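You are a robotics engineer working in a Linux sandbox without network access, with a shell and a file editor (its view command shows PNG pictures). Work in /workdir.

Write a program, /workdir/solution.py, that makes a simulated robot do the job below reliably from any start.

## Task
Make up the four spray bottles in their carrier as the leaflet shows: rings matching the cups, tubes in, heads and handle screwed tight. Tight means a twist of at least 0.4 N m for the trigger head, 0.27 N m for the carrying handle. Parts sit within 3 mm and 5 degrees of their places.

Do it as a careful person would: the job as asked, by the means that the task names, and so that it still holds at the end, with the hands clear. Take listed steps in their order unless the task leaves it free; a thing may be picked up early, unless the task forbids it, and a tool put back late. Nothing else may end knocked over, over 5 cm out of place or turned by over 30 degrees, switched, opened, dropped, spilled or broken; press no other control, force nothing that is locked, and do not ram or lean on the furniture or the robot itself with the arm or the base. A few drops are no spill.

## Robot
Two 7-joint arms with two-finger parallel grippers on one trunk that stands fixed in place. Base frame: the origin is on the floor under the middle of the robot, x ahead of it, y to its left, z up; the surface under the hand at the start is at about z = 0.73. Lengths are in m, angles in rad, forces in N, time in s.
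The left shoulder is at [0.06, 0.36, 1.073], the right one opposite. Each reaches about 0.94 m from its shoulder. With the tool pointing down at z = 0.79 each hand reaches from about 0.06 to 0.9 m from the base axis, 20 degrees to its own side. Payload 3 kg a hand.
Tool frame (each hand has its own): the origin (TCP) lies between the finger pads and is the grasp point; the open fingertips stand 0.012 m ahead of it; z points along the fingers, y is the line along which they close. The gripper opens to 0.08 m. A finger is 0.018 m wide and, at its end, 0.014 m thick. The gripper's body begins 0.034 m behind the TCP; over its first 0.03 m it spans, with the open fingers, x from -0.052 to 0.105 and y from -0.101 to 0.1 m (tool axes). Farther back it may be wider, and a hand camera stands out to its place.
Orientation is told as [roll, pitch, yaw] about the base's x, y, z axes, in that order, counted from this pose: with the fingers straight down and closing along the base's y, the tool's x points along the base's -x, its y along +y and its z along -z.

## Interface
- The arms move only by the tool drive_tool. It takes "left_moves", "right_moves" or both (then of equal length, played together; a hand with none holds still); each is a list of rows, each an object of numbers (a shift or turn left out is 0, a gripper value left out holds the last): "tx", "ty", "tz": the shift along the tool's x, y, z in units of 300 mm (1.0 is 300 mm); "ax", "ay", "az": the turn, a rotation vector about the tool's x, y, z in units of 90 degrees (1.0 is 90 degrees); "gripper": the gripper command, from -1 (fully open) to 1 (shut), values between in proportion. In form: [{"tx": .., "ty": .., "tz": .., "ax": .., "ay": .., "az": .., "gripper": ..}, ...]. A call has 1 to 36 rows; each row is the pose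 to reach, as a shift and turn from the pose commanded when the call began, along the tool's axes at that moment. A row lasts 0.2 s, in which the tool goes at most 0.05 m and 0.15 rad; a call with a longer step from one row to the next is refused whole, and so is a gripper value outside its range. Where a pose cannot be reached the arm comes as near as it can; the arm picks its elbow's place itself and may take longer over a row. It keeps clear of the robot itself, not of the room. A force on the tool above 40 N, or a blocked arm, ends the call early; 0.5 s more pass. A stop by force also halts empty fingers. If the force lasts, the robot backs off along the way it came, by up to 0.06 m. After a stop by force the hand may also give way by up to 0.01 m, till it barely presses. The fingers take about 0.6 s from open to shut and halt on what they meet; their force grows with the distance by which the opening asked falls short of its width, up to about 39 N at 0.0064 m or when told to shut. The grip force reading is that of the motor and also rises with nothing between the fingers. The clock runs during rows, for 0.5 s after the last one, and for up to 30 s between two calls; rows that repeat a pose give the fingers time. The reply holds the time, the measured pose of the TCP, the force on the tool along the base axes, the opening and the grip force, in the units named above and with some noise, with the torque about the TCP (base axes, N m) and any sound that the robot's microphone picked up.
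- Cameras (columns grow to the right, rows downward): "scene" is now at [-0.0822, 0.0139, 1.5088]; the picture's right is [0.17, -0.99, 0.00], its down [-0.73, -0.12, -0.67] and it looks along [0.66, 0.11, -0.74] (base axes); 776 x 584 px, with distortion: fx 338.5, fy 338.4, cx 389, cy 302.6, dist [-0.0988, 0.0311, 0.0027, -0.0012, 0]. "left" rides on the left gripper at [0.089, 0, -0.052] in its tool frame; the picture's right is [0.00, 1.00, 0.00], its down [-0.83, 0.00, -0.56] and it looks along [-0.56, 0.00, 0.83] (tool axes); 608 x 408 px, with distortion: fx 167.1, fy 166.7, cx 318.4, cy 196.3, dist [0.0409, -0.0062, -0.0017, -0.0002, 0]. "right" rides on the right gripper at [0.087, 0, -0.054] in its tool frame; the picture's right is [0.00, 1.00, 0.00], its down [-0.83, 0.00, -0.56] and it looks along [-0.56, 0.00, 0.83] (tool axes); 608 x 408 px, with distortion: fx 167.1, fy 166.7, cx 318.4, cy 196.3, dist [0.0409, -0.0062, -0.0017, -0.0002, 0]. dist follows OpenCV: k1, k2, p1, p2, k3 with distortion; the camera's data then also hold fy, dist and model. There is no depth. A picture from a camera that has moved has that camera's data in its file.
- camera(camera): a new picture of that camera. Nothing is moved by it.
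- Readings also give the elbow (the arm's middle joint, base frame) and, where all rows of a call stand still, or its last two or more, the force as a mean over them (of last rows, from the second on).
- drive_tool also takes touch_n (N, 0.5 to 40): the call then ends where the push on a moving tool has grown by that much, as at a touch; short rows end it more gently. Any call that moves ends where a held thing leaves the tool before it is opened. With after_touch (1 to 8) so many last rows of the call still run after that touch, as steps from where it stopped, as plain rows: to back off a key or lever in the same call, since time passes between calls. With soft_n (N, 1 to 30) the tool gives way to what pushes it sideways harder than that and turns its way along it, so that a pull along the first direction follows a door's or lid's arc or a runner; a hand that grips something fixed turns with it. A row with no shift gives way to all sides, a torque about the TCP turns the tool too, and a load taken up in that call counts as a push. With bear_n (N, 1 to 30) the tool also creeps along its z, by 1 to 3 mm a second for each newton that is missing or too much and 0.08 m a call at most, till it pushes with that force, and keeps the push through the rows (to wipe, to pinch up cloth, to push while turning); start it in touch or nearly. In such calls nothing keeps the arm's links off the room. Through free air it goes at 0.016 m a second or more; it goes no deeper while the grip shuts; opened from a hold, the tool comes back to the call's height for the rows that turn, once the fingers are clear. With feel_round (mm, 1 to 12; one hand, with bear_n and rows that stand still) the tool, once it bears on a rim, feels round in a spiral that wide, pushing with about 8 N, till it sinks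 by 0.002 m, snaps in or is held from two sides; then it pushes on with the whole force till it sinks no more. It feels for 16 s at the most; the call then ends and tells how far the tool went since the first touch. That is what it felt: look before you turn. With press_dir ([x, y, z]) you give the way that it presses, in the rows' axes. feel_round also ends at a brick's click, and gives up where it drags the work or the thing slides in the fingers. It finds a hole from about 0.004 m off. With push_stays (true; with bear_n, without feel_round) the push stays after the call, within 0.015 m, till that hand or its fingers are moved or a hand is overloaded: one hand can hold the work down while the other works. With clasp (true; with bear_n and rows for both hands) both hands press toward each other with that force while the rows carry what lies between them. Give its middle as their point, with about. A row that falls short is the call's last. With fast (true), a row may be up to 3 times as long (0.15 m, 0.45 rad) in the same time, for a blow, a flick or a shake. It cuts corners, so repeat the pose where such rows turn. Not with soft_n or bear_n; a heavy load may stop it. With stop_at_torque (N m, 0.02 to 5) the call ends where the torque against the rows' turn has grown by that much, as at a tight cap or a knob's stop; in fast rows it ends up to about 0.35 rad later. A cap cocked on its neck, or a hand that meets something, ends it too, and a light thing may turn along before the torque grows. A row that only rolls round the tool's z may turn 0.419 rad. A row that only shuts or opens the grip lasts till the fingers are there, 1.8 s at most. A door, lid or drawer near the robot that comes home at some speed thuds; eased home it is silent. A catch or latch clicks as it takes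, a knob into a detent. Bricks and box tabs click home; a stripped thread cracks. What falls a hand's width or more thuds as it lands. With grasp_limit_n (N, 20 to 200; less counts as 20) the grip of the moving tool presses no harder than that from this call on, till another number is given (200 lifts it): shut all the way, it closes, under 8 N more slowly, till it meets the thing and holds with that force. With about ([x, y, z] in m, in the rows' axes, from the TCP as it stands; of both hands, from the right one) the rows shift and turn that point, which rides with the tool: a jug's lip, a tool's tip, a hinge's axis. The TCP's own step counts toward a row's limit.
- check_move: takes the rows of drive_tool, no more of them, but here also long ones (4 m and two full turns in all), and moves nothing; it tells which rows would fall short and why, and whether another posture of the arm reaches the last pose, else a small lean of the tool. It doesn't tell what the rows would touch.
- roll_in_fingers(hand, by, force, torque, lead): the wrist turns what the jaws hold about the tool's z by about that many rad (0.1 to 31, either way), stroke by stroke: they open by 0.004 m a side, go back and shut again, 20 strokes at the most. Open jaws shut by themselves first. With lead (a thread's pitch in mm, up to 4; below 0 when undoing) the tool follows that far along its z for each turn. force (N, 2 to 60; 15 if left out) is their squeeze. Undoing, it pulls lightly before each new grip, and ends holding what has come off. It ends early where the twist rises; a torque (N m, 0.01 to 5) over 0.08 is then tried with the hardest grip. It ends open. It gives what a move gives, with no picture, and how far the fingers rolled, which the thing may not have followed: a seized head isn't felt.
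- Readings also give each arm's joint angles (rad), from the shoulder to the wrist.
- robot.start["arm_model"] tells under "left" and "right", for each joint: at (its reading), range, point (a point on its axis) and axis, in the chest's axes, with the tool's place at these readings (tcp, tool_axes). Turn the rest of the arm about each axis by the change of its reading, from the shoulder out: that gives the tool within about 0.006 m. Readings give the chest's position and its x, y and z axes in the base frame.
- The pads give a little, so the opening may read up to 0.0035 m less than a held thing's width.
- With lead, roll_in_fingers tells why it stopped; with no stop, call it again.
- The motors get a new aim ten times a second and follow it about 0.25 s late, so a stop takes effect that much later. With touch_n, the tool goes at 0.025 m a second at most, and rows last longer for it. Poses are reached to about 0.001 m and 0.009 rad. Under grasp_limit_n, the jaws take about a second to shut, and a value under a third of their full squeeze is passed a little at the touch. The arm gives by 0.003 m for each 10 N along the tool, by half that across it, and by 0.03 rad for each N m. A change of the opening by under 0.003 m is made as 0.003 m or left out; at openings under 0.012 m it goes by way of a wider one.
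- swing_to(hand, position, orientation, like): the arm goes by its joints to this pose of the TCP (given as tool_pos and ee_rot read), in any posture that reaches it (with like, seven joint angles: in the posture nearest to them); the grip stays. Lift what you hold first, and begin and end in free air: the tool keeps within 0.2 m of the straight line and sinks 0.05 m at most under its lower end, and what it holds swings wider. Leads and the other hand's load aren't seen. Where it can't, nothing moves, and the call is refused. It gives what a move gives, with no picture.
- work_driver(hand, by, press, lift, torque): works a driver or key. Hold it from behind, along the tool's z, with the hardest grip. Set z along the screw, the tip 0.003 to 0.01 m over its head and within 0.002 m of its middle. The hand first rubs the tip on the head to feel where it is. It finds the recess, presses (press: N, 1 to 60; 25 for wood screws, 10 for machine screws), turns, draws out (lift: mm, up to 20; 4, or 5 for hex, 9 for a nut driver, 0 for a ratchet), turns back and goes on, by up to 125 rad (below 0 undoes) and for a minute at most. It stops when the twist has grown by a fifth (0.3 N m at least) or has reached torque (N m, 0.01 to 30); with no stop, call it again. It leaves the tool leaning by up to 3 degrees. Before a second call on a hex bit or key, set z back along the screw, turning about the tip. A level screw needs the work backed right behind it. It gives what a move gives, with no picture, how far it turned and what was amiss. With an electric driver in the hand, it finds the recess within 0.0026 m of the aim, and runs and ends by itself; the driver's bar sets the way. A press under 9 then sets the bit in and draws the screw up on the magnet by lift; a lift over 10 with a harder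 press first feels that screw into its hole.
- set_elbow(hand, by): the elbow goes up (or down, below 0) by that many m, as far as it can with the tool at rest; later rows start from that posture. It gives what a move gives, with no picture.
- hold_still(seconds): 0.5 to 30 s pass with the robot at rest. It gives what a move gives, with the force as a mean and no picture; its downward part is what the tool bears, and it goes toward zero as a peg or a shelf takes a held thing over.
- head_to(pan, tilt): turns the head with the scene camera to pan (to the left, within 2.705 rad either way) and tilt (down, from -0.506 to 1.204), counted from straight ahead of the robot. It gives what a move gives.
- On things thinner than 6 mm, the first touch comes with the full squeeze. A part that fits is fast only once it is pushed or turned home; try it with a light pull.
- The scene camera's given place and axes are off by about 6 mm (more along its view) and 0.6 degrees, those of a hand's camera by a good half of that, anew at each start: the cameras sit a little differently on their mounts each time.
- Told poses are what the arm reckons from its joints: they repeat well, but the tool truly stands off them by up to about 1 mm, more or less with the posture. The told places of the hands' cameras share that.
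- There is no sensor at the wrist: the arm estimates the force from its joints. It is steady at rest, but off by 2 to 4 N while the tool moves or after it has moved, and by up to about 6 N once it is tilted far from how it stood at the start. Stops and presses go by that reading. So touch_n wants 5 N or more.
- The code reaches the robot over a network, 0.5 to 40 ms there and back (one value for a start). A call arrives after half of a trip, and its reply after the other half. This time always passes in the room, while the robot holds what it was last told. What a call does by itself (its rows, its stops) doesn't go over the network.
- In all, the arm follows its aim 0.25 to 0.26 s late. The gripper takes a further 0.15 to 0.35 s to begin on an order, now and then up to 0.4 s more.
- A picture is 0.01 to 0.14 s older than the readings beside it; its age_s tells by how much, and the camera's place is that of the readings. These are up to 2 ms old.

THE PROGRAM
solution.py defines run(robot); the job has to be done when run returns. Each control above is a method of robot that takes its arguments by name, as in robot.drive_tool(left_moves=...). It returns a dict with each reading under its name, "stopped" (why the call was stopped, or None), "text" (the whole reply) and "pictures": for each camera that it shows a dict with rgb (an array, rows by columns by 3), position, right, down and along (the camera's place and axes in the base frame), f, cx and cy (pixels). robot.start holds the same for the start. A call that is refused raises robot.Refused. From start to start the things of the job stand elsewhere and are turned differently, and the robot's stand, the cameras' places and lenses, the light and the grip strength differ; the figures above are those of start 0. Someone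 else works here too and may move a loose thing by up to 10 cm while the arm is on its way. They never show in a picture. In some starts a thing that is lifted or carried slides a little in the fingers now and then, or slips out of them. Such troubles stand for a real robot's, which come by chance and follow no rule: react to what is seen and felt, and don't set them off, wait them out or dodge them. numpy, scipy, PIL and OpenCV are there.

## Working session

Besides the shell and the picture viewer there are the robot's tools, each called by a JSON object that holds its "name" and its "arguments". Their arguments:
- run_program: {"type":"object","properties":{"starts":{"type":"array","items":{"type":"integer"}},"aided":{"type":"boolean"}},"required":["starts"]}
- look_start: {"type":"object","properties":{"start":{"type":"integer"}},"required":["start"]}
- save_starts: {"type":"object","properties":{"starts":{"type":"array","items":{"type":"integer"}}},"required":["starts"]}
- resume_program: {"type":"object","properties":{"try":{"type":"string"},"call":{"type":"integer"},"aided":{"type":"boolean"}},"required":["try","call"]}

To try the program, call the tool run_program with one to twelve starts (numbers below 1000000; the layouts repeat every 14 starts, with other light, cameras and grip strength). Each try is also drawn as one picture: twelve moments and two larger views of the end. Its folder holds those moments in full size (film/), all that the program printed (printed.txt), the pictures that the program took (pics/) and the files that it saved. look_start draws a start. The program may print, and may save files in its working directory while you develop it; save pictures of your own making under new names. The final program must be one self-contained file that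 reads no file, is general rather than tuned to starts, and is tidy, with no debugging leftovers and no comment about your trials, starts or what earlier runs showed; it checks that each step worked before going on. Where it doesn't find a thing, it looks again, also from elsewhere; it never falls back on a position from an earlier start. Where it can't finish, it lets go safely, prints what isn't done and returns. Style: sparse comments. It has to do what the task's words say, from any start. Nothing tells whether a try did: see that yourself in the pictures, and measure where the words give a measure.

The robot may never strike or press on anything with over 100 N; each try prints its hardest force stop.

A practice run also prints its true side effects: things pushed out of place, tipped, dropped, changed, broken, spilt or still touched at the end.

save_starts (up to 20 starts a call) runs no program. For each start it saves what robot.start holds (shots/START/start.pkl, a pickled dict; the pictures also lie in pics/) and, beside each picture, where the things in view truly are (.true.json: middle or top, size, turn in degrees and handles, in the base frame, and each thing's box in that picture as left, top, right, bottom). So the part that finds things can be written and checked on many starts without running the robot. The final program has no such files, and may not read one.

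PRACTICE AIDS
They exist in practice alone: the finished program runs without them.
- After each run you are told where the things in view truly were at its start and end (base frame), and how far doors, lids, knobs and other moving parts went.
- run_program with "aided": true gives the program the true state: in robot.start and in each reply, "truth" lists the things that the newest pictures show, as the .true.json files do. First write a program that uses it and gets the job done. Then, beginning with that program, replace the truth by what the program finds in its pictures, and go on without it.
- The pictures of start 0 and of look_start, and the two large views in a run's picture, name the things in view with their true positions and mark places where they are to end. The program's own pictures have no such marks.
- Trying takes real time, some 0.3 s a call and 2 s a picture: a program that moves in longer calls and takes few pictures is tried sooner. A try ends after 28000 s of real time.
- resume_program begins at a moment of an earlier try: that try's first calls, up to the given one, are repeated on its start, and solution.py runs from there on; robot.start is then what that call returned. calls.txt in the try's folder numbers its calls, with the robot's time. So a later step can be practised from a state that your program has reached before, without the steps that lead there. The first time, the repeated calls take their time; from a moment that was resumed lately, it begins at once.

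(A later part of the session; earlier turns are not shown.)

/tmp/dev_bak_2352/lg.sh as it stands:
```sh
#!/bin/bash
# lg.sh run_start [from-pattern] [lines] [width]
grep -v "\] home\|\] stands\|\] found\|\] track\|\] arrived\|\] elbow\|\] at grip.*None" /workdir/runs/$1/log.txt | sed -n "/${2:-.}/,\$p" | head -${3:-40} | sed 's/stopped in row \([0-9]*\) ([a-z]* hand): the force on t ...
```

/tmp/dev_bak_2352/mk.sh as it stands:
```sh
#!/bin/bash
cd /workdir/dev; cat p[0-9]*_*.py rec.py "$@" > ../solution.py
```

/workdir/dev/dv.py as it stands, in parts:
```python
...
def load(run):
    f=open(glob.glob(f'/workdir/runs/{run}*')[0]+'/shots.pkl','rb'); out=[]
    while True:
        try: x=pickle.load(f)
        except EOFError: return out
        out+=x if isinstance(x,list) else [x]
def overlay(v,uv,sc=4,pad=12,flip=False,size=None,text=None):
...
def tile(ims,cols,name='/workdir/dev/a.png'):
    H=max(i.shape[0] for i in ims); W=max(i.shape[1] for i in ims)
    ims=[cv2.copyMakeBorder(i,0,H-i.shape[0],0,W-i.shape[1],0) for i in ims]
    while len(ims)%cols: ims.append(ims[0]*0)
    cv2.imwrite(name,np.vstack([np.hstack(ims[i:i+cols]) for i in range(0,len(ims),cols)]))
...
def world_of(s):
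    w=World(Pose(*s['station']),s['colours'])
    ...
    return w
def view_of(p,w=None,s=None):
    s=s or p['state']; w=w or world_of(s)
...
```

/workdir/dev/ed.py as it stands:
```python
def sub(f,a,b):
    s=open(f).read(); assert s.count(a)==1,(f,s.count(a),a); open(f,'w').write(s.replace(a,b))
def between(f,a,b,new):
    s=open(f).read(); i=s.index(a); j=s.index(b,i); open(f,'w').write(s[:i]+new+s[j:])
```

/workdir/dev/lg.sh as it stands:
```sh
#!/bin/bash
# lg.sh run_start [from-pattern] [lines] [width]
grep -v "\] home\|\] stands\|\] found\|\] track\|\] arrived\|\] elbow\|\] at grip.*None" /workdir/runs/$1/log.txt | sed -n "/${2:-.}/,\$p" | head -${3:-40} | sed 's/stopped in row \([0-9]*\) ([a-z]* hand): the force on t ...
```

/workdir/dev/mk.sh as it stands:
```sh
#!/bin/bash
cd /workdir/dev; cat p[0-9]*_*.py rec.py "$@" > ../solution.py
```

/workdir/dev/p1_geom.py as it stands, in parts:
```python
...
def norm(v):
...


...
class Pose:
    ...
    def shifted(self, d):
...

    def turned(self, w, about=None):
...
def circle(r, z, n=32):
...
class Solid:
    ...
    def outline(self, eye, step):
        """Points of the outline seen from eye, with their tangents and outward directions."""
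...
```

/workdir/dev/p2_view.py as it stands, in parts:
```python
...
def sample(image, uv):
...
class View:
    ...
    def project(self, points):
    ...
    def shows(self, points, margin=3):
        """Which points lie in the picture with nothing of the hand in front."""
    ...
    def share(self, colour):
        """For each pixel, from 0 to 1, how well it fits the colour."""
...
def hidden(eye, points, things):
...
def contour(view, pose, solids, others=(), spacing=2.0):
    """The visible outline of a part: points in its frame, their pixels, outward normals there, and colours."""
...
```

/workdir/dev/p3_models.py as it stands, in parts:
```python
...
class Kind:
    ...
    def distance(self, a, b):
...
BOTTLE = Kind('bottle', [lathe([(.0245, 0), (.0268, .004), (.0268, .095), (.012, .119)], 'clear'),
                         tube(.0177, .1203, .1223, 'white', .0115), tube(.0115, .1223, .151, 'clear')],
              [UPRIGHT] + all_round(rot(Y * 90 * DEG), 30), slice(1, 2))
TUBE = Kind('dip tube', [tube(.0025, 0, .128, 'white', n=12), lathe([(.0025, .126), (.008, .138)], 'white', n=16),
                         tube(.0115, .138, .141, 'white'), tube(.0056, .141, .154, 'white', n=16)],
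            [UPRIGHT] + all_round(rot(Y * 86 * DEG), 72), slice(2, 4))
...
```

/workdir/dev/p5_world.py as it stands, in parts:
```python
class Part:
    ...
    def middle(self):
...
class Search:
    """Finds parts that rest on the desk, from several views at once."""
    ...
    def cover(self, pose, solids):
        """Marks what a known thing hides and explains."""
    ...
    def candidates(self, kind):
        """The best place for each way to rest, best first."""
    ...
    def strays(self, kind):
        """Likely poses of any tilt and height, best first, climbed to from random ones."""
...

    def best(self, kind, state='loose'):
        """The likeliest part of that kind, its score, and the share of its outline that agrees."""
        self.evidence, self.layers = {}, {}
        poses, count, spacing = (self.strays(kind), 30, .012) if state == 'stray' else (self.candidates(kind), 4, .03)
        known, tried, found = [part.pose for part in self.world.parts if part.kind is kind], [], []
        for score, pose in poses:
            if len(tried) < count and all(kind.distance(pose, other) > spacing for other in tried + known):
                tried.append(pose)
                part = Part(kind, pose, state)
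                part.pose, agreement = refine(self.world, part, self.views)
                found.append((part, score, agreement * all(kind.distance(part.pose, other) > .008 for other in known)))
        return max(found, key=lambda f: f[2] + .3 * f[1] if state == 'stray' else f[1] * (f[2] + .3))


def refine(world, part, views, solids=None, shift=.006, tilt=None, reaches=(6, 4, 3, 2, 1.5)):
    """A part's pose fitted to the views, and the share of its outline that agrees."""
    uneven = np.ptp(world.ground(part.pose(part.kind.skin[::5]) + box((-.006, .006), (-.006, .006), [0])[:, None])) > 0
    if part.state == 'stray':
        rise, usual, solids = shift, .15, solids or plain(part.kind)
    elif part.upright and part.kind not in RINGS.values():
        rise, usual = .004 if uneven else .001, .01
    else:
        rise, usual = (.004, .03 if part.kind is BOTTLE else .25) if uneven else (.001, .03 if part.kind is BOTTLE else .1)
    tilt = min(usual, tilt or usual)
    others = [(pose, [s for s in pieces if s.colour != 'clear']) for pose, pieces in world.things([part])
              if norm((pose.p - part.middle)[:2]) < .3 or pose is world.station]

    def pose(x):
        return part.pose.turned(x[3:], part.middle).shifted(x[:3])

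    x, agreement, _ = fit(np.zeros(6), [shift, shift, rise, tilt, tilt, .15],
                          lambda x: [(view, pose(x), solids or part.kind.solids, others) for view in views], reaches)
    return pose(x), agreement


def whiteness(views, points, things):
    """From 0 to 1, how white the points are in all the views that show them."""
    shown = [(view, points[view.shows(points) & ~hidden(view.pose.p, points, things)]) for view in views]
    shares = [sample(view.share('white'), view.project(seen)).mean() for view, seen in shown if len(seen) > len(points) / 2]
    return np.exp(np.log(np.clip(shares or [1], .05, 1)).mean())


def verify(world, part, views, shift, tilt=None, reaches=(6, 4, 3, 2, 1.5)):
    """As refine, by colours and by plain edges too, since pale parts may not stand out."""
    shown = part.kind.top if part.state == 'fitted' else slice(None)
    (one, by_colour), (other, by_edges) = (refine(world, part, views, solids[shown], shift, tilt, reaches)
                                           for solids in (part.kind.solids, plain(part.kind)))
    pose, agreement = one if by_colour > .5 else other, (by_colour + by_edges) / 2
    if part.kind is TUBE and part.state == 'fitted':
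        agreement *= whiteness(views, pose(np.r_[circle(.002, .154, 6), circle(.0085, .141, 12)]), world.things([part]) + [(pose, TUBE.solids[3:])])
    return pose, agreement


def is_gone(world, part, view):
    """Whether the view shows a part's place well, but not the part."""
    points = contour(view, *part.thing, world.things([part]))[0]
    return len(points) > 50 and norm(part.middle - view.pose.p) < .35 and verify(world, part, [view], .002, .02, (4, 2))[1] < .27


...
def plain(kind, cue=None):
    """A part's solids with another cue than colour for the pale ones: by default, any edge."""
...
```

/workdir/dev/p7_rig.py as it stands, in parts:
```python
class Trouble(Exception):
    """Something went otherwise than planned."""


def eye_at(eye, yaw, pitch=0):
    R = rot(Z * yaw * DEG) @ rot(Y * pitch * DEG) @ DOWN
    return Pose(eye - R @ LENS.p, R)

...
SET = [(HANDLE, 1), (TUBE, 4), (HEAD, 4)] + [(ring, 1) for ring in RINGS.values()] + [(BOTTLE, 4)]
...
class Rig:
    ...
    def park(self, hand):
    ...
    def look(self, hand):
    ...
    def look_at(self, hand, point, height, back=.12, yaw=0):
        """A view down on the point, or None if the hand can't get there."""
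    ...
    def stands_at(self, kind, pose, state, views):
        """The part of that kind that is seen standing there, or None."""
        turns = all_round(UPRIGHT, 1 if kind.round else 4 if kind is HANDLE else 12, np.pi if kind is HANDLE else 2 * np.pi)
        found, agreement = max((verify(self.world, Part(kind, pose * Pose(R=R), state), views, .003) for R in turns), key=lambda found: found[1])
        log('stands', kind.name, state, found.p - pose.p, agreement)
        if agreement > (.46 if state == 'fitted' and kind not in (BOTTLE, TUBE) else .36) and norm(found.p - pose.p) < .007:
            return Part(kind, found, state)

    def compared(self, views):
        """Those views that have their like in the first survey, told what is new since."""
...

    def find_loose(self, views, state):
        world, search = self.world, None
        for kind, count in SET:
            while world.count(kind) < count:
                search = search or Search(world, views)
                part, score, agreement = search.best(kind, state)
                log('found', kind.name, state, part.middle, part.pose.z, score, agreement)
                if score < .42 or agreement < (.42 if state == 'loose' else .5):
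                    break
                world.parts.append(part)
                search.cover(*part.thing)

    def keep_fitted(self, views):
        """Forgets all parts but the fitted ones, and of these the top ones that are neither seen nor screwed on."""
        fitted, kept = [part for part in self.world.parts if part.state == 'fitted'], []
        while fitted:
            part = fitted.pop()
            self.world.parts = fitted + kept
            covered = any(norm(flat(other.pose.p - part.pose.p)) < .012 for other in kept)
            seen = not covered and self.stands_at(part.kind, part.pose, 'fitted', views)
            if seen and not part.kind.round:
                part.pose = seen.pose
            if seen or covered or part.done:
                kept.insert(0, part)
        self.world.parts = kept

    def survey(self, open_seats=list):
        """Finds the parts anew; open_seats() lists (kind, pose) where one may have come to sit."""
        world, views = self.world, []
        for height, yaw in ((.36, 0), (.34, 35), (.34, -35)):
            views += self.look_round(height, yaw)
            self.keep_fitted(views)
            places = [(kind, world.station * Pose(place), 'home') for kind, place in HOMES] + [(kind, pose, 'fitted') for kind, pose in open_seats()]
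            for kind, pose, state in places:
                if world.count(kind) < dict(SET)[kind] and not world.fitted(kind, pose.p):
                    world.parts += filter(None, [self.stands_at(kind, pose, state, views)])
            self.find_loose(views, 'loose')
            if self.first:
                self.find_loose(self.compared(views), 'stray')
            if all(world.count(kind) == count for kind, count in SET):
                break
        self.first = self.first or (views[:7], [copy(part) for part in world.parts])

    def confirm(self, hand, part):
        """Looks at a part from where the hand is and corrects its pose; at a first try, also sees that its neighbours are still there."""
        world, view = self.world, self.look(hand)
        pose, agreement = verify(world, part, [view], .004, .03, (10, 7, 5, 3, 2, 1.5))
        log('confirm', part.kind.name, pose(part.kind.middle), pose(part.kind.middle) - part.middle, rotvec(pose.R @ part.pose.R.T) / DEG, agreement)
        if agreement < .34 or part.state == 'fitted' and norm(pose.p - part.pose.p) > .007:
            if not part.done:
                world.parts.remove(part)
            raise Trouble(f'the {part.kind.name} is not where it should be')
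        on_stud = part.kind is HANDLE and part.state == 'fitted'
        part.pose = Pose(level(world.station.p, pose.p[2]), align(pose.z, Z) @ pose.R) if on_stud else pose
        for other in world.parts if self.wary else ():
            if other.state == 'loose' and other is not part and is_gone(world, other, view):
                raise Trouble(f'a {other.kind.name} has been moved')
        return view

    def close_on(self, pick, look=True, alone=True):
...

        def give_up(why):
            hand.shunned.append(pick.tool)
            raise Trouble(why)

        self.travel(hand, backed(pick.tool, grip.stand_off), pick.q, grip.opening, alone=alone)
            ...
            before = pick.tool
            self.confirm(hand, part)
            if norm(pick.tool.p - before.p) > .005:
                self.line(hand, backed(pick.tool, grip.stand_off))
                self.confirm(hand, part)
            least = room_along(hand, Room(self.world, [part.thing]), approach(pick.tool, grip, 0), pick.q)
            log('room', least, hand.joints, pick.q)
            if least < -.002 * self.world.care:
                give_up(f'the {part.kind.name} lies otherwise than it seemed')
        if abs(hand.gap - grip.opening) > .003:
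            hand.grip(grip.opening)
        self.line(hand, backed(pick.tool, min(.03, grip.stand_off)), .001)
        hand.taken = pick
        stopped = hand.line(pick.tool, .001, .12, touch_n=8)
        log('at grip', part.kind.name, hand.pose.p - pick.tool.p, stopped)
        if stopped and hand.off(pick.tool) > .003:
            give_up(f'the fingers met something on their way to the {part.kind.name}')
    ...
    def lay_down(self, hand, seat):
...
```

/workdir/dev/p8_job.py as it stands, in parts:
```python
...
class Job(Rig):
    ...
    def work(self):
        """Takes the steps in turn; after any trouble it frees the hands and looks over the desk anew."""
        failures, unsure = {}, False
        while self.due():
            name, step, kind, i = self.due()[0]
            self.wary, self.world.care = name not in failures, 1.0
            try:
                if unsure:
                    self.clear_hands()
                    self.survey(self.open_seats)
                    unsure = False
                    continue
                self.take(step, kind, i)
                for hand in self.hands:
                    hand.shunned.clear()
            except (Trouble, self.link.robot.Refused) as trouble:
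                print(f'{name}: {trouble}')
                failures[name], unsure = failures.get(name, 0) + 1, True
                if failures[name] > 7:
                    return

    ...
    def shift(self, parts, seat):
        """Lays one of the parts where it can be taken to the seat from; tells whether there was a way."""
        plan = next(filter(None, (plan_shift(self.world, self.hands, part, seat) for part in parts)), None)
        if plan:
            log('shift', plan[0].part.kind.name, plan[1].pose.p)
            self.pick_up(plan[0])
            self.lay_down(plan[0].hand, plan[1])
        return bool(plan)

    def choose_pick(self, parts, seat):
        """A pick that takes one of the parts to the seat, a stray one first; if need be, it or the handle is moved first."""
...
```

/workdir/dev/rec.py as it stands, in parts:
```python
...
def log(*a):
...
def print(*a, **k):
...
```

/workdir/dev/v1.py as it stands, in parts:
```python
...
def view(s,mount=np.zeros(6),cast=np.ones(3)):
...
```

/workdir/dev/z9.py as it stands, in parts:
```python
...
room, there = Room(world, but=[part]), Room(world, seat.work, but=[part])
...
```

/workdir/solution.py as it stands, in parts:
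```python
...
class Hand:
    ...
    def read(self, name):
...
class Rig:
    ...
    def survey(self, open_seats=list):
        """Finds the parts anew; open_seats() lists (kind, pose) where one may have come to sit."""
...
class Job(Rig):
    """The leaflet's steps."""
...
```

View /workdir/dev/a.png

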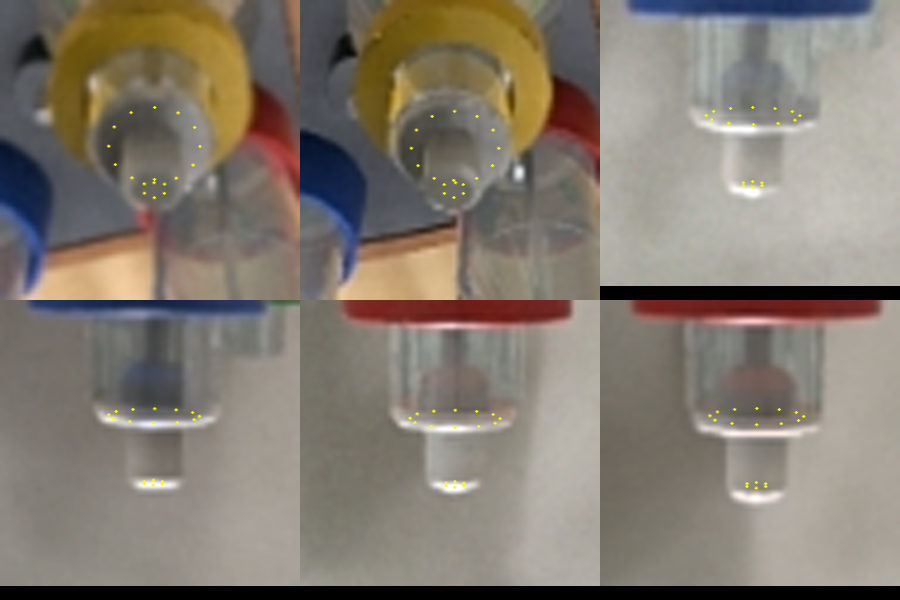

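```bash
cd /workdir/dev; for s in 43 46 48 52 53 54; do echo "== $s"; grep "stands dip tube fitted" ../runs/027_start$s/log.txt | awk '{printf "%s:%.2f ", $2, $NF}' | sed 's/p//g'; echo; done;  for s in 43 46 48 52 53 54; do echo "== $s"; grep "stands bottle fitted" ../runs/027_start$s/log.txt | awk '{printf "%s:%.2f ", $2, $NF}' | sed 's/p//g'; echo; done; ./lg.sh 027_start43 "step 0" 60 140 | grep -v route | head -40; grep "found\|stands" ../runs/027_start43/log.txt | head -50 | cut -c1-130
```

```text
== 43
74:0.17 74:0.14 74:0.04 74:0.04 81:0.15 81:0.15 81:0.03 81:0.04 88:0.17 88:0.13 88:0.03 88:0.03 95:0.17 95:0.15 95:0.04 95:0.03 102:0.20 102:0.16 102:0.03 102:0.04 110:0.19 110:0.13 110:0.04 110:0.04 118:0.18 118:0.13 118:0.04 118:0.04 129:0.54 129:0.18 129:0.03 129:0.04 137:0.54 137:0.18 137:0.04 137:0.04 152:0.66 152:0.57 152:0.15 152:0.64 
== 46
46:0.13 46:0.12 46:0.05 46:0.05 53:0.16 53:0.10 53:0.04 53:0.06 60:0.13 60:0.13 60:0.04 60:0.04 67:0.12 67:0.09 67:0.03 67:0.06 74:0.12 74:0.10 74:0.03 74:0.06 85:0.66 85:0.14 85:0.04 85:0.06 109:0.61 109:0.70 109:0.61 116:0.67 116:0.67 116:0.60 123:0.66 123:0.67 123:0.58 139:0.68 139:0.64 
== 48
54:0.18 54:0.22 54:0.05 54:0.06 61:0.19 61:0.21 61:0.03 61:0.05 77:0.57 77:0.66 77:0.03 77:0.05 85:0.58 85:0.63 85:0.03 85:0.05 93:0.60 93:0.66 93:0.03 93:0.04 108:0.69 108:0.60 108:0.69 108:0.71 123:0.73 123:0.69 123:0.56 
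== 52
46:0.06 46:0.14 46:0.03 46:0.03 54:0.07 54:0.15 54:0.03 54:0.03 62:0.08 62:0.15 62:0.03 62:0.04 73:0.06 73:0.13 73:0.03 73:0.04 87:0.51 87:0.58 87:0.03 87:0.05 110:0.68 110:0.70 110:0.56 
== 53
46:0.23 46:0.17 46:0.08 46:0.06 53:0.23 53:0.17 53:0.07 53:0.06 61:0.25 61:0.18 61:0.10 61:0.06 71:0.26 71:0.18 71:0.10 71:0.05 85:0.60 85:0.61 85:0.07 85:0.05 107:0.55 107:0.46 107:0.58 
== 54
47:0.23 47:0.10 47:0.04 47:0.04 56:0.26 56:0.08 56:0.03 56:0.05 63:0.25 63:0.12 63:0.05 63:0.05 70:0.22 70:0.15 70:0.04 70:0.05 78:0.28 78:0.11 78:0.04 78:0.04 89:0.64 89:0.22 89:0.05 89:0.04 110:0.74 110:0.66 110:0.69 
== 43
44:0.85 44:0.55 44:0.57 44:0.20 51:0.84 51:0.58 51:0.55 51:0.15 
== 46

== 48
22:0.23 22:0.21 22:0.13 22:0.16 
== 52

== 53

== 54

p28 t132] === step 0 fit bottle 1 cpu 66 wall 248
p28 t132] pick bottle left [.5616 .3502 .8169] 0 .0235 .0262 1.0
p29 t161] confirm bottle [.5615 .3503 .8169] [-.0001 .0002 -. ] [ .2106 -.2092 -.7252] .7977
p29 t161] room .018
p29 t166] gap .0232 .0235
p30 t172] hold bottle [ .0001 -.0009 -.0001] [.0839 .4232 .8931] .8462
p30 t172] marks [-.001 . .0001] .8162
p30 t180] insert .0007 [ .0004 -.0007 .0007] [.8 .2 1.7] touch 18
p31 t183] confirm bottle [.6918 .002 .8222] [-.0003 . -.0003] [ .0663 .0315 -.2799] .9082
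p31 t183] === step 1 fit bottle 0 cpu 67 wall 319
p31 t183] pick bottle left [.4394 .4141 .8169] 0 .0235 .4029 1.0
p32 t188] confirm bottle [.4398 .4138 .8165] [ .0005 -.0003 -.0004] [-.2041 .0026 .7028] .7633
p32 t188] room .018
p32 t193] gap .0235 .0235
p33 t198] hold bottle [ .0002 -.0007 -.0003] [ .1636 -.3602 -.3877] .8462
p33 t198] marks [-.0009 -.0001 -.0001] .7918
p33 t205] insert .0003 [.0013 .0002 .0003] [.4 .4 1.7] touch 19
p34 t208] confirm bottle [.6926 .1084 .8223] [-.0002 .0009 -.0002] [ .0622 .0435 -.0859] .89
p34 t208] === step 2 fit bottle 3 cpu 68 wall 362
p34 t208] pick bottle left [.7385 .3791 .8167] 0 .0235 .44 1.0
p35 t211] confirm bottle [.738 .3792 .8169] [-.0005 .0001 .0002] [-.0285 .1938 -.9341] .7303
p35 t211] room .0025
p35 t216] gap .0229 .0235
p36 t224] hold bottle [ . -.0001 -.0002] [-.1068 .1499 -.0652] .8883
p36 t224] marks [-.0008 .0002 .0001] .6489
p36 t232] insert .0004 [-.0004 -.0007 .0004] [.8 .6 1.5] touch 19
p37 t235] confirm bottle [.5866 .003 .8224] [ .0002 .0001 -.0001] [.0434 .0669 .1578] .88
p37 t235] === step 3 fit bottle 2 cpu 69 wall 419
p37 t235] !! fit: bottle at the red cup: none is to be seen
p51 t289] === step 4 fit bottle 2 cpu 104 wall 526
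p51 t289] pick bottle left [.7227 .1974 .8169] 0 .0235 .0181 1.0
p52 t308] confirm bottle [.7218 .1974 .817 ] [-.0009 .0001 . ] [ .1028 -.0443 .8451] .7989
p52 t308] room .018
p52 t315] gap .0235 .0235
p53 t320] hold bottle [-.0014 .0003 .001 ] [-.3649 .4464 .3848] .7696
p53 t320] marks [-.0007 -.0002 . ] .5877
[49 p14 t65] stands handle home [-0.0009 -0.0003 -0.0002] 0.8524
[49 p14 t65] stands dip tube home [ 0.0001 -0.0021  0.0016] 0.602
[49 p14 t65] stands dip tube home [-0.0006  0.0006  0.0008] 0.5988
[49 p14 t65] stands dip tube home [-0.0016  0.0014  0.0008] 0.6159
[49 p14 t65] stands dip tube home [-0.0005  0.0003  0.0009] 0.674
[49 p14 t65] found trigger head loose [ 0.4981 -0.3787  0.7498] [ 0.9566 -0.2712 -0.1066] 0.7215 0.8231
[49 p14 t65] found trigger head loose [ 0.5138 -0.1218  0.7551] [-0.1072 -0.9827 -0.151 ] 0.5896 0.7573
[49 p14 t65] found trigger head loose [ 0.6124 -0.0968  0.7553] [-0.9749 -0.1802 -0.1311] 0.6591 0.6382
[49 p14 t65] found trigger head loose [ 0.501  -0.0551  0.7551] [-0.1196 -0.9825 -0.1426] 0.6079 0.7146
[49 p14 t65] found blue ring loose [0.4855 0.3012 0.749 ] [-0.0035  0.0179  0.9998] 0.866 0.8913
[49 p14 t65] found green ring loose [0.598  0.2331 0.7486] [0.0002 0.0154 0.9999] 0.7244 0.7957
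[49 p14 t65] found red ring loose [0.4256 0.1075 0.7484] [-0.0094 -0.0115  0.9999] 0.8322 0.9008
[49 p14 t65] found yellow ring loose [0.5463 0.4589 0.7483] [-0.0012 -0.0179  0.9998] 0.525 0.5408
[49 p14 t65] found bottle loose [0.5615 0.35   0.8168] [-0.0005 -0.0008  1.    ] 0.7074 0.6961
[49 p14 t65] found bottle loose [0.7395 0.3792 0.8167] [-0.0031 -0.0007  1.    ] 0.6923 0.628
[49 p14 t65] found bottle loose [0.4394 0.4141 0.8168] [-0.0022  0.0008  1.    ] 0.6609 0.6525
[49 p14 t65] found bottle loose [0.7235 0.1968 0.8164] [0.0054 0.0034 1.    ] 0.5655 0.3805
[72 p21 t96] stands handle home [-0.0007 -0.0004 -0.0001] 0.8498
[72 p21 t96] stands dip tube home [ 0.0018 -0.0023  0.0015] 0.5951
[72 p21 t96] stands dip tube home [ 0.0006 -0.      0.0011] 0.5801
[72 p21 t96] stands dip tube home [-0.0012  0.001   0.0011] 0.6333
[72 p21 t96] stands dip tube home [-0.0007  0.0005  0.0011] 0.6732
[72 p21 t96] found trigger head loose [ 0.4981 -0.3787  0.75  ] [ 0.9579 -0.2662 -0.1072] 0.7436 0.8237
[72 p21 t96] found trigger head loose [ 0.514  -0.1219  0.755 ] [-0.1073 -0.9827 -0.1511] 0.6191 0.7389
[72 p21 t96] found trigger head loose [ 0.5011 -0.0551  0.7549] [-0.1193 -0.9827 -0.1417] 0.6209 0.7275
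[72 p21 t96] found trigger head loose [ 0.6127 -0.0969  0.7551] [-0.9755 -0.1831 -0.1223] 0.6741 0.6449
[72 p21 t96] found blue ring loose [0.4856 0.3011 0.7489] [0.0032 0.0209 0.9998] 0.8729 0.8621
[72 p21 t96] found green ring loose [0.5978 0.2329 0.7488] [0.0056 0.0217 0.9997] 0.7714 0.8596
[72 p21 t96] found red ring loose [0.4256 0.1074 0.7483] [-0.0134  0.0046  0.9999] 0.8611 0.8955
[72 p21 t96] found yellow ring loose [0.5465 0.4587 0.7482] [-0.0135 -0.0078  0.9999] 0.4576 0.5207
[72 p21 t96] found bottle loose [0.5616 0.3502 0.8169] [-0.0005 -0.0019  1.    ] 0.7079 0.6663
[72 p21 t96] found bottle loose [0.7389 0.3792 0.8165] [-0.0007  0.0012  1.    ] 0.6997 0.6246
[72 p21 t96] found bottle loose [0.4395 0.414  0.8169] [-0.004   0.0009  1.    ] 0.6793 0.6436
[72 p21 t96] found bottle loose [0.7228 0.1972 0.8168] [0.0023 0.0048 1.    ] 0.5622 0.394
[95 p28 t132] stands handle home [-0.001  -0.0001 -0.0001] 0.8454
[95 p28 t132] stands dip tube home [ 0.0019 -0.002   0.0016] 0.6116
[95 p28 t132] stands dip tube home [-0.      0.0001  0.0012] 0.5834
[95 p28 t132] stands dip tube home [-0.0014  0.0009  0.0012] 0.6267
[95 p28 t132] stands dip tube home [-0.0009  0.0005  0.0015] 0.6701
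[95 p28 t132] found trigger head loose [ 0.4982 -0.3789  0.7496] [ 0.9584 -0.2661 -0.1029] 0.7027 0.7916
[95 p28 t132] found trigger head loose [ 0.514  -0.122   0.7548] [-0.1114 -0.9825 -0.1491] 0.6284 0.7523
[95 p28 t132] found trigger head loose [ 0.6127 -0.0968  0.7551] [-0.9762 -0.1811 -0.1192] 0.6689 0.6612
[95 p28 t132] found trigger head loose [ 0.5012 -0.055   0.7549] [-0.1172 -0.9824 -0.1456] 0.6087 0.734
[95 p28 t132] found blue ring loose [0.4857 0.3012 0.749 ] [-0.0024  0.0161  0.9999] 0.8893 0.8828
[95 p28 t132] found green ring loose [0.5977 0.2331 0.7488] [0.0095 0.0128 0.9999] 0.7708 0.8537
[95 p28 t132] found red ring loose [0.4256 0.1076 0.7483] [-0.011  -0.0033  0.9999] 0.8501 0.8939
[95 p28 t132] found yellow ring loose [0.5462 0.4584 0.7495] [ 0.0122 -0.0101  0.9999] 0.4874 0.5286
[95 p28 t132] found bottle loose [0.7385 0.3791 0.8167] [-0.0035  0.0001  1.    ] 0.7008 0.6098
[95 p28 t132] found bottle loose [0.5616 0.3502 0.8169] [-0.001   0.0006  1.    ] 0.7008 0.6706
[95 p28 t132] found bottle loose [0.4394 0.4141 0.8169] [-0.0039  0.0007  1.    ] 0.6983 0.644
```

```bash
cd /workdir/dev; cat ../runs/02[457]*/log.txt | grep "\] confirm" | sed 's/.*confirm \([a-z]* \?[a-z]*\) \[.* \([0-9.]*\)$/\1:\2/; s/^[a-z]* ring/ring/' | python3 -c "
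import sys,collections,numpy as np
d=collections.defaultdict(list)
for l in sys.stdin:
    k,v=l.rsplit(':',1); d[k].append(float(v))
for k,v in d.items(): print(k,len(v),np.percentile(v,[0,2,5,10,25,50,90]).round(2))"
cat ../runs/02[457]*/log.txt | grep "\] found" | sed 's/.*found \([a-z]* \?[a-z]*\) \(loose\|stray\) \[.* \([-0-9.]*\) \([0-9.]*\)$/\1 \2:\3:\4/; s/^[a-z]* ring/ring/' | python3 -c "
import sys,collections,numpy as np
d=collections.defaultdict(list)
for l in sys.stdin:
    k,s,v=l.rsplit(':',2)
    if float(s)>.42: d[k].append(float(v))
for k,v in d.items(): print(k,len(v),np.histogram(v,[0,.2,.3,.36,.42,.5,.56,.62,1])[0])"
```

```text
bottle 149 [0.27 0.38 0.5  0.53 0.67 0.76 0.87]
ring 133 [0.04 0.45 0.65 0.7  0.77 0.86 0.96]
dip tube 154 [0.14 0.18 0.21 0.38 0.54 0.67 0.87]
trigger head 425 [0.   0.46 0.49 0.53 0.59 0.68 0.8 ]
handle 117 [0.66 0.66 0.67 0.71 0.78 0.81 0.97]
trigger head loose 561 [ 11   0   0   0   0   3  51 496]
ring loose 233 [  0   0   0   0   0   3   4 226]
bottle loose 161 [ 0  0  4 12  8 14 37 86]
dip tube loose 39 [20  0  3  0  5  0  0 11]
dip tube stray 21 [ 0  0  0  0  2  4  1 14]
bottle stray 43 [ 0  0  0  0  1  0  0 42]
ring stray 11 [ 0  0  0 11  0  0  0  0]
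trigger head stray 22 [0 0 6 4 8 0 2 2]
handle loose 5 [0 0 0 0 0 0 0 5]
handle stray 1 [0 0 0 0 0 0 0 1]
```

```bash
cd /workdir/dev; cat > e3.py <<'E'
from ed import *
f='p5_world.py'
between(f,"def verify(","def is_gone(",'''def guesses(part):
    """The part as it is thought to lie; a fallen tube also moved along its axis and end for end, which look much the same."""
    if part.kind is not TUBE or part.state in ('home', 'fitted'):
        return [part.pose]
    return [part.pose.turned(part.pose.R[:, 0] * flip, part.middle).shifted(part.pose.z * slide)
            for flip in (0, np.pi) for slide in (0, .006, -.006, .012, -.012)]


def verify(world, part, views, shift, tilt=None, reaches=(6, 4, 3, 2, 1.5)):
    """As refine, by colours and by plain edges too, since pale parts may not stand out."""
    shown, part, found = part.kind.top if part.state == 'fitted' else slice(None), part, []
    for guess in guesses(part):
        (one, by_colour), (other, by_edges) = (refine(world, part, views, solids[shown], shift, tilt, reaches, guess)
                                               for solids in (part.kind.solids, plain(part.kind)))
        found.append((one if by_colour > .5 else other, (by_colour + by_edges) / 2))
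    return max(found, key=lambda f: f[1])


''')
sub(f,"shown, part, found = part.kind.top if part.state == 'fitted' else slice(None), part, []","shown, found = part.kind.top if part.state == 'fitted' else slice(None), []")
sub(f,"tilt=None, reaches=(6, 4, 3, 2, 1.5)):\n    \"\"\"A part's pose","tilt=None, reaches=(6, 4, 3, 2, 1.5), guess=None):\n    \"\"\"A part's pose")
sub(f,"""    tilt = min(usual, tilt or usual)
""","""    tilt, guess = min(usual, tilt or usual), guess or part.pose
""")
sub(f,"return part.pose.turned(x[3:], part.middle).shifted(x[:3])","return guess.turned(x[3:], part.middle).shifted(x[:3])")
between(f,"def whiteness(","def guesses(",'''def whiteness(world, tube_, views):
    """From 0 to 1, how white the top of a fitted tube is in all the views that show it; an empty neck has the same outline."""
    points, things = tube_.pose(np.r_[circle(.002, .154, 6), circle(.0085, .141, 12)]), world.things() + [(tube_.pose, TUBE.solids[3:])]
    shown = [(view, points[view.shows(points) & ~hidden(view.pose.p, points, things)]) for view in views]
    shares = [sample(view.share('white'), view.project(seen)).mean() for view, seen in shown if len(seen) > len(points) / 2]
    return np.exp(np.log(np.clip(shares or [1], .05, 1)).mean())


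''')
between(f,"    def best(","def refine(",'''    def best(self, kind, state, phantoms=()):
        """The likeliest part of that kind, its score, and the share of its outline that agrees."""
        self.evidence, self.layers = {}, {}
        poses, count, spacing = (self.strays(kind), 30, .012) if state == 'stray' else (self.candidates(kind), 4, .03)
        known, tried, found = [part.pose for part in [*self.world.parts, *phantoms] if part.kind is kind], [], []
        for score, pose in poses:
            if len(tried) < count and all(kind.distance(pose, other) > spacing for other in tried + known):
                tried.append(pose)
                part = Part(kind, pose, state)
                part.pose, agreement = refine(self.world, part, self.views)
                found.append((part, score, agreement * all(kind.distance(part.pose, other) > .008 for other in known)))
        return max(found, key=lambda f: f[2] + .3 * f[1] if state == 'stray' else f[1] * (f[2] + .3), default=(None, 0, 0))


''')
f='p7_rig.py'
sub(f,'''    """Something went otherwise than planned."""
''','''    """Something went otherwise than planned."""


class Misjudged(Trouble):
    """A close look calls for a new plan; nothing has been touched."""
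''')
sub(f,"""        log('stands', kind.name""","""        if kind is TUBE and state == 'fitted':
            agreement *= whiteness(self.world, Part(kind, found), views)
        log('stands', kind.name""")
between(f,"    def find_loose(","    def keep_fitted(",'''    def find_loose(self, views, state, phantoms):
        """Adds the missing parts that the views show; gives those of them that want a closer look."""
        world, search, doubtful = self.world, None, []
        for kind, count in SET:
            while world.count(kind) < count:
                search = search or Search(world, views)
                part, score, agreement = search.best(kind, state, phantoms)
                log('found', kind.name, state, part and part.middle, part and part.pose.z, score, agreement)
                if score < .42 or agreement < (.3 if state == 'loose' else .36):
                    break
                if state == 'stray' or kind is TUBE or agreement < .48:
                    doubtful.append(part)
                world.parts.append(part)
                search.cover(*part.thing)
        return doubtful

    def inspect(self, part):
        """Fits a part to close views from three sides; tells whether it is really there."""
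        world, hand = self.world, self.hands[int(part.middle[1] < 0)]
        height = .19 if world.count(BOTTLE) == 4 else .26
        views = [view for yaw in (-50, 0, 50) for view in [self.look_at(hand, part.middle, height, .07, yaw)] if view]
        self.park(hand)
        part.pose, agreement = verify(world, part, views, .005, None, (10, 7, 5, 3, 2, 1.5)) if views else (part.pose, 1)
        log('inspect', part.kind.name, part.state, part.middle, part.pose.z, len(views), agreement)
        return agreement > .5

    def find_missing(self, views, state):
        phantoms = []
        for _ in range(2):
            wrong = [part for part in self.find_loose(views, state, phantoms) if not self.inspect(part)]
            phantoms, self.world.parts = phantoms + wrong, [part for part in self.world.parts if part not in wrong]
            if not wrong:
                break

''')
sub(f,"""            self.find_loose(views, 'loose')
            if self.first:
                self.find_loose(self.compared(views), 'stray')
""","""            self.find_missing(views, 'loose')
            if self.first:
                self.find_missing(self.compared(views), 'stray')
""")
sub(f,"if agreement < .34 or part.state == 'fitted' and norm(pose.p - part.pose.p) > .007:","if agreement < (.25 if part.state == 'fitted' else .34) or part.state == 'fitted' and norm(pose.p - part.pose.p) > .007:")
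sub(f,"""        def give_up(why):
            hand.shunned.append(pick.tool)
            raise Trouble(why)
""","""        def give_up(why, trouble=Trouble):
            hand.shunned.append(pick.tool)
            raise trouble(why)
""")
sub(f,"give_up(f'the {part.kind.name} lies otherwise than it seemed')","give_up(f'the {part.kind.name} lies otherwise than it seemed', Misjudged)")
f='p8_job.py'
sub(f,"failures[name], unsure = failures.get(name, 0) + 1, True","failures[name] = failures.get(name, 0) + 1\n                unsure = not isinstance(trouble, Misjudged) or failures[name] % 3 == 0 or any(hand.taken for hand in self.hands)")
sub(f,"if failures[name] > 7:","if failures[name] > 9:")
E
python3 e3.py; grep -n "self.first or" p7_rig.py; grep -n "shots\[" rec.py
```

```text
239:        self.first = self.first or (views[:7], [copy(part) for part in world.parts])
48:        job.first = [mk(p) for p in shots[7:14]], [Part(KINDS[k], Pose(*p), st) for k, p, st in shots[14]['state']['parts']]
49:        for p in shots[:15]: pickle.dump(p, open('shots.pkl', 'ab'))
```

```bash
cd /workdir/dev; cat > m4.py <<'E'
from dv import *
for run,i in (('027_start52',62),('027_start52',64),('027_start53',53),('027_start53',61),('027_start53',63),('027_start43',129),('027_start48',85)):
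    sh=load(run); p=sh[i]; w=world_of(p['state']); v=view_of(p,w); part=[q for q in w.parts if q.kind is TUBE and q.state in('loose','stray')][0]
    t=time.time(); pose,a=verify(w,part,[v],.004,.03,(10,7,5,3,2,1.5))
    print(run,i,part.state,part.middle,pose(TUBE.middle),pose.z,round(a,2),round(time.time()-t,1),[(t['centre'],t['yaw'],t['tilt']) for t in p['truth'] if 'tube' in t['name'] and t.get('tilt',0)>20])
E
python3 m4.py; cat xdrop.py | head -20; cat x0.py
```

```text
027_start52 62 stray [ 0.6559 -0.1387  0.7525] [ 0.6536 -0.1352  0.7488] [-0.5085  0.8608  0.02  ] 0.84 0.8 [([0.662, -0.149, 0.752], 22.0, 84)]
027_start52 64 loose [0.4895 0.2743 0.7489] [0.4789 0.2713 0.7462] [-0.9974  0.0209 -0.0688] 0.88 0.6 [([0.479, 0.273, 0.748], -97.0, 86)]
027_start53 53 stray [ 0.7351 -0.198   0.7474] [ 0.7357 -0.1966  0.7464] [ 0.6781 -0.7316 -0.0708] 0.67 0.8 [([0.735, -0.196, 0.746], 52.0, 94)]
027_start53 61 stray [ 0.735  -0.1985  0.7466] [ 0.7359 -0.1968  0.7446] [ 0.681  -0.7252 -0.1015] 0.73 0.9 [([0.735, -0.196, 0.746], 52.0, 94)]
027_start53 63 loose [0.4915 0.2765 0.7489] [0.4868 0.2788 0.7484] [-0.7662  0.6393 -0.0658] 0.98 0.6 [([0.494, 0.273, 0.748], -139.0, 86)]
027_start43 129 loose [0.5046 0.0952 0.7494] [0.5028 0.0918 0.7495] [-0.0595 -0.9975  0.0372] 0.88 0.7 [([0.792, -0.137, 0.743], 56.0, 91), ([0.504, 0.094, 0.748], -9.0, 86)]
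027_start48 85 loose [0.4521 0.0929 0.7504] [0.4517 0.091  0.7503] [-0.0579 -0.9979  0.0297] 0.85 0.6 [([0.453, 0.093, 0.748], -9.0, 86)]
def _work(self):
    w=self.world; rng=np.random.default_rng(int(abs(w.station.p[0])*1e7))
    for n,part in enumerate(sorted([p for p in w.parts if p.kind is TUBE],key=lambda p:-p.pose.p[1])[:3]):
        bottle=w.station*Pose(CUP_PLACES[n]); seat=Seat(bottle.shifted(Z*.012),.139,[(w.station,TRAY+STUD)]+w.cups())
        pick=plan_transfer(w,self.hands,[part],seat); hand=pick.hand
        self.pick_up(pick)
        if n>0:
            goal=Pose(level(seat.pose.p,BOARD_Z+.33),hand.pose.R); rows=eased([hand.pose,hand.pose.shifted(Z*.06),goal],.75)
            k=rng.integers(2,len(rows)-2); hand.drive(rows[:k]); log('drop at',w.station.inv()(hand.pose.p))
        hand.grip(.016); hand.load=None; self.release(hand)
    self.survey()
    for p in w.parts:
        if p.kind is TUBE: print('tube',p.state,w.station.inv()(p.middle).round(3),p.pose.z.round(2))
    self.look(self.hands[0])
    raise Enough
Job.work=_work
```

```bash
cd /workdir/dev; cat > m5.py <<'E'
from dv import *
ims=[]
for run,i in (('027_start52',62),('027_start53',61)):
    sh=load(run); p=sh[i]; w=world_of(p['state']); v=view_of(p,w); part=[q for q in w.parts if q.kind is TUBE and q.state in('loose','stray')][0]
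    best={}
    for n,g in enumerate(guesses(part)):
        r=[refine(w,part,[v],s,.004,None,(10,7,5,3,2,1.5),g) for s in (TUBE.solids,plain(TUBE))]
        print(n,[(x[0](TUBE.middle).round(3),round(x[1],2)) for x in r])
        best[n//5]=max(best.get(n//5,(0,)),(r[0][1]+r[1][1],n,r[0][0]))
    ims.append(overlay(v,[contour(v,b[2],TUBE.solids,w.things([part]))[1] for b in best.values()],size=520,pad=22))
tile(ims,2)
E
python3 m5.py
```

```text
0 [(array([ 0.656, -0.14 ,  0.75 ]), 0.78), (array([ 0.656, -0.14 ,  0.75 ]), 0.92)]
1 [(array([ 0.653, -0.134,  0.751]), 0.85), (array([ 0.655, -0.137,  0.749]), 0.95)]
2 [(array([ 0.66 , -0.146,  0.75 ]), 0.73), (array([ 0.66 , -0.146,  0.75 ]), 0.89)]
3 [(array([ 0.649, -0.127,  0.751]), 0.87), (array([ 0.65 , -0.129,  0.749]), 0.98)]
4 [(array([ 0.662, -0.149,  0.752]), 0.71), (array([ 0.661, -0.148,  0.752]), 0.88)]
5 [(array([ 0.657, -0.141,  0.75 ]), 0.5), (array([ 0.657, -0.141,  0.75 ]), 0.65)]
6 [(array([ 0.655, -0.138,  0.749]), 0.48), (array([ 0.654, -0.136,  0.748]), 0.67)]
7 [(array([ 0.659, -0.145,  0.75 ]), 0.52), (array([ 0.659, -0.146,  0.751]), 0.65)]
8 [(array([ 0.651, -0.132,  0.751]), 0.43), (array([ 0.651, -0.132,  0.753]), 0.56)]
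9 [(array([ 0.661, -0.148,  0.752]), 0.54), (array([ 0.661, -0.149,  0.753]), 0.71)]
0 [(array([ 0.736, -0.197,  0.747]), 0.42), (array([ 0.735, -0.196,  0.748]), 0.77)]
1 [(array([ 0.732, -0.193,  0.746]), 0.47), (array([ 0.73 , -0.19 ,  0.748]), 0.82)]
2 [(array([ 0.74 , -0.201,  0.747]), 0.38), (array([ 0.74 , -0.202,  0.748]), 0.72)]
3 [(array([ 0.727, -0.188,  0.749]), 0.48), (array([ 0.727, -0.188,  0.749]), 0.84)]
4 [(array([ 0.744, -0.206,  0.746]), 0.34), (array([ 0.742, -0.204,  0.748]), 0.74)]
5 [(array([ 0.736, -0.197,  0.746]), 0.56), (array([ 0.735, -0.196,  0.746]), 0.94)]
6 [(array([ 0.732, -0.193,  0.746]), 0.53), (array([ 0.734, -0.195,  0.749]), 0.86)]
7 [(array([ 0.739, -0.201,  0.747]), 0.51), (array([ 0.738, -0.2  ,  0.749]), 0.85)]
8 [(array([ 0.73 , -0.191,  0.746]), 0.52), (array([ 0.727, -0.188,  0.749]), 0.81)]
9 [(array([ 0.742, -0.204,  0.747]), 0.51), (array([ 0.743, -0.205,  0.749]), 0.82)]
```

View /workdir/dev/a.png

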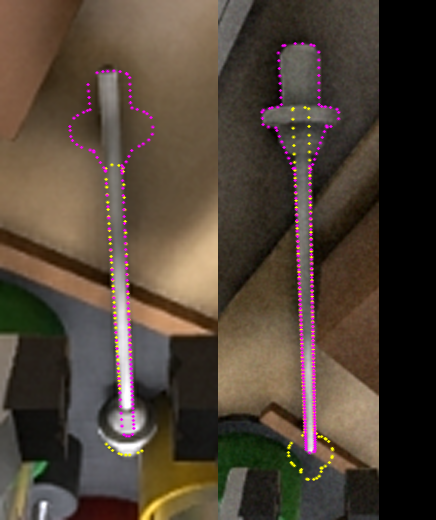

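```bash
cd /workdir/dev; cat > e3.py <<'E'
from ed import *
f='p5_world.py'
between(f,"def guesses(","def is_gone(",'''def verify(world, part, views, shift, tilt=None, reaches=(6, 4, 3, 2, 1.5)):
    """As refine, by colours and by plain edges too, since pale parts may not stand out."""
    shown = part.kind.top if part.state == 'fitted' else slice(None)
    (one, by_colour), (other, by_edges) = (refine(world, part, views, solids[shown], shift, tilt, reaches)
                                           for solids in (part.kind.solids, plain(part.kind)))
    return one if by_colour > .5 else other, (by_colour + by_edges) / 2


def settle(world, part, views):
    """As verify, but a tube is also tried end for end and moved along its axis, which look much the same."""
    start, found = part.pose, []
    for flip, slide in product((0, np.pi), (0, .007, -.007, .014, -.014)) if part.kind is TUBE else [(0, 0)]:
        part.pose = start.turned(start.R[:, 0] * flip, start(part.kind.middle)).shifted(start.z * slide)
        pose, agreement = verify(world, part, views, .005, None, (8, 5, 3, 2, 1.5))
        seen = sum(len(contour(view, pose, plain(part.kind), world.things([part]))[0]) for view in views)
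        found.append((agreement * seen, pose, agreement))
    return max(found, key=lambda f: f[0])[1:]


''')
sub(f,"tilt=None, reaches=(6, 4, 3, 2, 1.5), guess=None):","tilt=None, reaches=(6, 4, 3, 2, 1.5)):")
sub(f,"""    tilt, guess = min(usual, tilt or usual), guess or part.pose
""","""    tilt = min(usual, tilt or usual)
""")
sub(f,"return guess.turned(x[3:], part.middle).shifted(x[:3])","return part.pose.turned(x[3:], part.middle).shifted(x[:3])")
f='p7_rig.py'
sub(f,"verify(world, part, views, .005, None, (10, 7, 5, 3, 2, 1.5)) if views","settle(world, part, views) if views")
f='p8_job.py'
sub(f,"""            self.lay_down(plan[0].hand, plan[1])
""","""            self.lay_down(plan[0].hand, plan[1])
            if plan[0].part.kind is TUBE and not self.inspect(plan[0].part):
                raise Trouble('the dip tube has rolled away')
""")
E
python3 e3.py
cat > m4.py <<'E'
from dv import *
for run,i in (('027_start52',62),('027_start52',64),('027_start53',53),('027_start53',61),('027_start53',63),('027_start43',129),('027_start48',85)):
    sh=load(run); p=sh[i]; w=world_of(p['state']); v=view_of(p,w); part=[q for q in w.parts if q.kind is TUBE and q.state in('loose','stray')][0]
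    t=time.time(); m=part.middle; pose,a=settle(w,part,[v]+([view_of(q,w,p['state']) for q in sh[i-7:i]] if i not in (64,63) else []))
    print(run,i,part.state,m,pose(TUBE.middle),pose.z,round(a,2),round(time.time()-t,1),[(t['centre'],t['yaw'],t['tilt']) for t in p['truth'] if 'tube' in t['name'] and t.get('tilt',0)>20])
E
python3 m4.py
```

```text
027_start52 62 stray [ 0.6559 -0.1387  0.7525] [ 0.663  -0.1524  0.7536] [-0.5179  0.8477  0.1153] 0.69 4.5 [([0.662, -0.149, 0.752], 22.0, 84)]
027_start52 64 loose [0.4895 0.2743 0.7489] [0.4783 0.2713 0.746 ] [ 0.9959 -0.0211  0.0878] 0.88 0.5 [([0.479, 0.273, 0.748], -97.0, 86)]
027_start53 53 stray [ 0.7351 -0.198   0.7474] [ 0.7354 -0.1966  0.7483] [ 0.6781 -0.732  -0.0658] 0.66 4.6 [([0.735, -0.196, 0.746], 52.0, 94)]
027_start53 61 stray [ 0.735  -0.1985  0.7466] [ 0.7353 -0.1966  0.7486] [ 0.6807 -0.7251 -0.1044] 0.69 4.5 [([0.735, -0.196, 0.746], 52.0, 94)]
027_start53 63 loose [0.4915 0.2765 0.7489] [0.5056 0.2632 0.7499] [ 0.767  -0.6399  0.0477] 0.78 0.5 [([0.494, 0.273, 0.748], -139.0, 86)]
027_start43 129 loose [0.5046 0.0952 0.7494] [0.5042 0.0949 0.7501] [-0.0509 -0.9977  0.0449] 0.65 4.1 [([0.792, -0.137, 0.743], 56.0, 91), ([0.504, 0.094, 0.748], -9.0, 86)]
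027_start48 85 loose [0.4521 0.0929 0.7504] [0.4519 0.0923 0.7513] [-0.0538 -0.9975  0.0461] 0.84 3.8 [([0.453, 0.093, 0.748], -9.0, 86)]
```

```bash
cd /workdir/dev; grep "=== step" ../runs/027_start53/log.txt | sed -n 8,10p; cat > x1.py <<'E'
RESUME=('027_start53',8); LAST=10
_work=Job.work
def _w(self):
    self.survey(self.open_seats); _work(self)
Job.work=_w
_cp=Job.choose_pick
def _choose(self,parts,seat):
    down=[p for p in parts if p.kind is TUBE and p.state!='home']
    return _cp(self,down or parts,seat)
Job.choose_pick=_choose
E
./mk.sh x1.py; python3 -c "import ast;ast.parse(open('../solution.py').read())"; sed -n 205,214p ../runs/027_start53/calls.txt | cut -c1-150
```

```text
[181 p35 t279] === step 7 fit yellow ring 3 cpu 26 wall 512
[198 p38 t304] === step 8 fit dip tube 0 cpu 27 wall 558
[238 p46 t344] === step 9 fit dip tube 0 cpu 48 wall 637
205 314.4 s drive_tool
206 315.7 s drive_tool
207 317.8 s drive_tool
208 318.0 s check_move
209 319.3 s drive_tool
210 320.4 s drive_tool
211 321.7 s drive_tool
212 322.9 s drive_tool
213 324.8 s drive_tool
214 324.9 s check_move
```

{"name": "resume_program", "arguments": {"try": "027_start53", "call": 211, "aided": true}}

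```text
start 53: the program ran to its end; ended at 499 s after 104 calls; force stops 0; side effects: none; picture: runs/028_start53/film.png
truly, at the start (base frame, m): clear bottle middle [0.508, 0.155, 0.816], turned -76.0 degrees; red neck ring middle [0.637, 0.255, 0.747], turned -110.0 degrees; dip tube middle [0.731, -0.243, 0.818], turned -90.0 degrees; clear bottle middle [0.506, 0.49, 0.757], turned -176.0 degrees; blue neck ring middle [0.429, -0.134, 0.747], turned 104.0 degrees; dip tube middle [0.73, -0.297, 0.818], turned -90.0 degrees; clear bottle middle [0.686, 0.137, 0.816], turned 57.0 degrees; yellow neck ring middle [0.494, 0.239, 0.747], turned 92.0 degrees; dip tube middle [0.729, -0.351, 0.818], turned -90.0 degrees; clear bottle middle [0.71, 0.245, 0.816], turned -90.0 degrees; green neck ring middle [0.415, 0.214, 0.745], turned 87.0 degrees; dip tube middle [0.73, -0.408, 0.818], turned -90.0 degrees; trigger head middle [0.626, -0.42, 0.756], turned -88.0 degrees; trigger head middle [0.457, -0.252, 0.754], turned -21.0 degrees; trigger head middle [0.664, -0.237, 0.754], turned 101.0 degrees; trigger head middle [0.464, -0.375, 0.754], turned 35.0 degrees
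truly, at the end (base frame, m): clear bottle middle [0.692, 0.007, 0.822], turned -71.0 degrees; red neck ring middle [0.588, 0.009, 0.874], turned 175.0 degrees; dip tube middle [0.735, -0.196, 0.746], turned 52.0 degrees; clear bottle middle [0.588, 0.008, 0.822], turned 145.0 degrees; blue neck ring middle [0.691, 0.008, 0.874], turned 148.0 degrees; dip tube middle [0.73, -0.297, 0.818], turned -90.0 degrees; clear bottle middle [0.693, -0.097, 0.822], turned 43.0 degrees; yellow neck ring middle [0.589, -0.097, 0.874], turned 49.0 degrees; dip tube middle [0.729, -0.351, 0.818], turned -90.0 degrees; clear bottle middle [0.589, -0.097, 0.822], turned 136.0 degrees; green neck ring middle [0.692, -0.096, 0.874], turned -60.0 degrees; dip tube middle [0.73, -0.407, 0.818], turned -90.0 degrees; trigger head middle [0.626, -0.42, 0.755], turned -88.0 degrees; trigger head middle [0.457, -0.252, 0.754], turned -21.0 degrees; trigger head middle [0.664, -0.237, 0.754], turned 101.0 degrees; trigger head middle [0.464, -0.375, 0.754], turned 35.0 degrees
fit: dip tube at the blue cup: no hand can take one
fit: dip tube at the blue cup: no hand can take one
```

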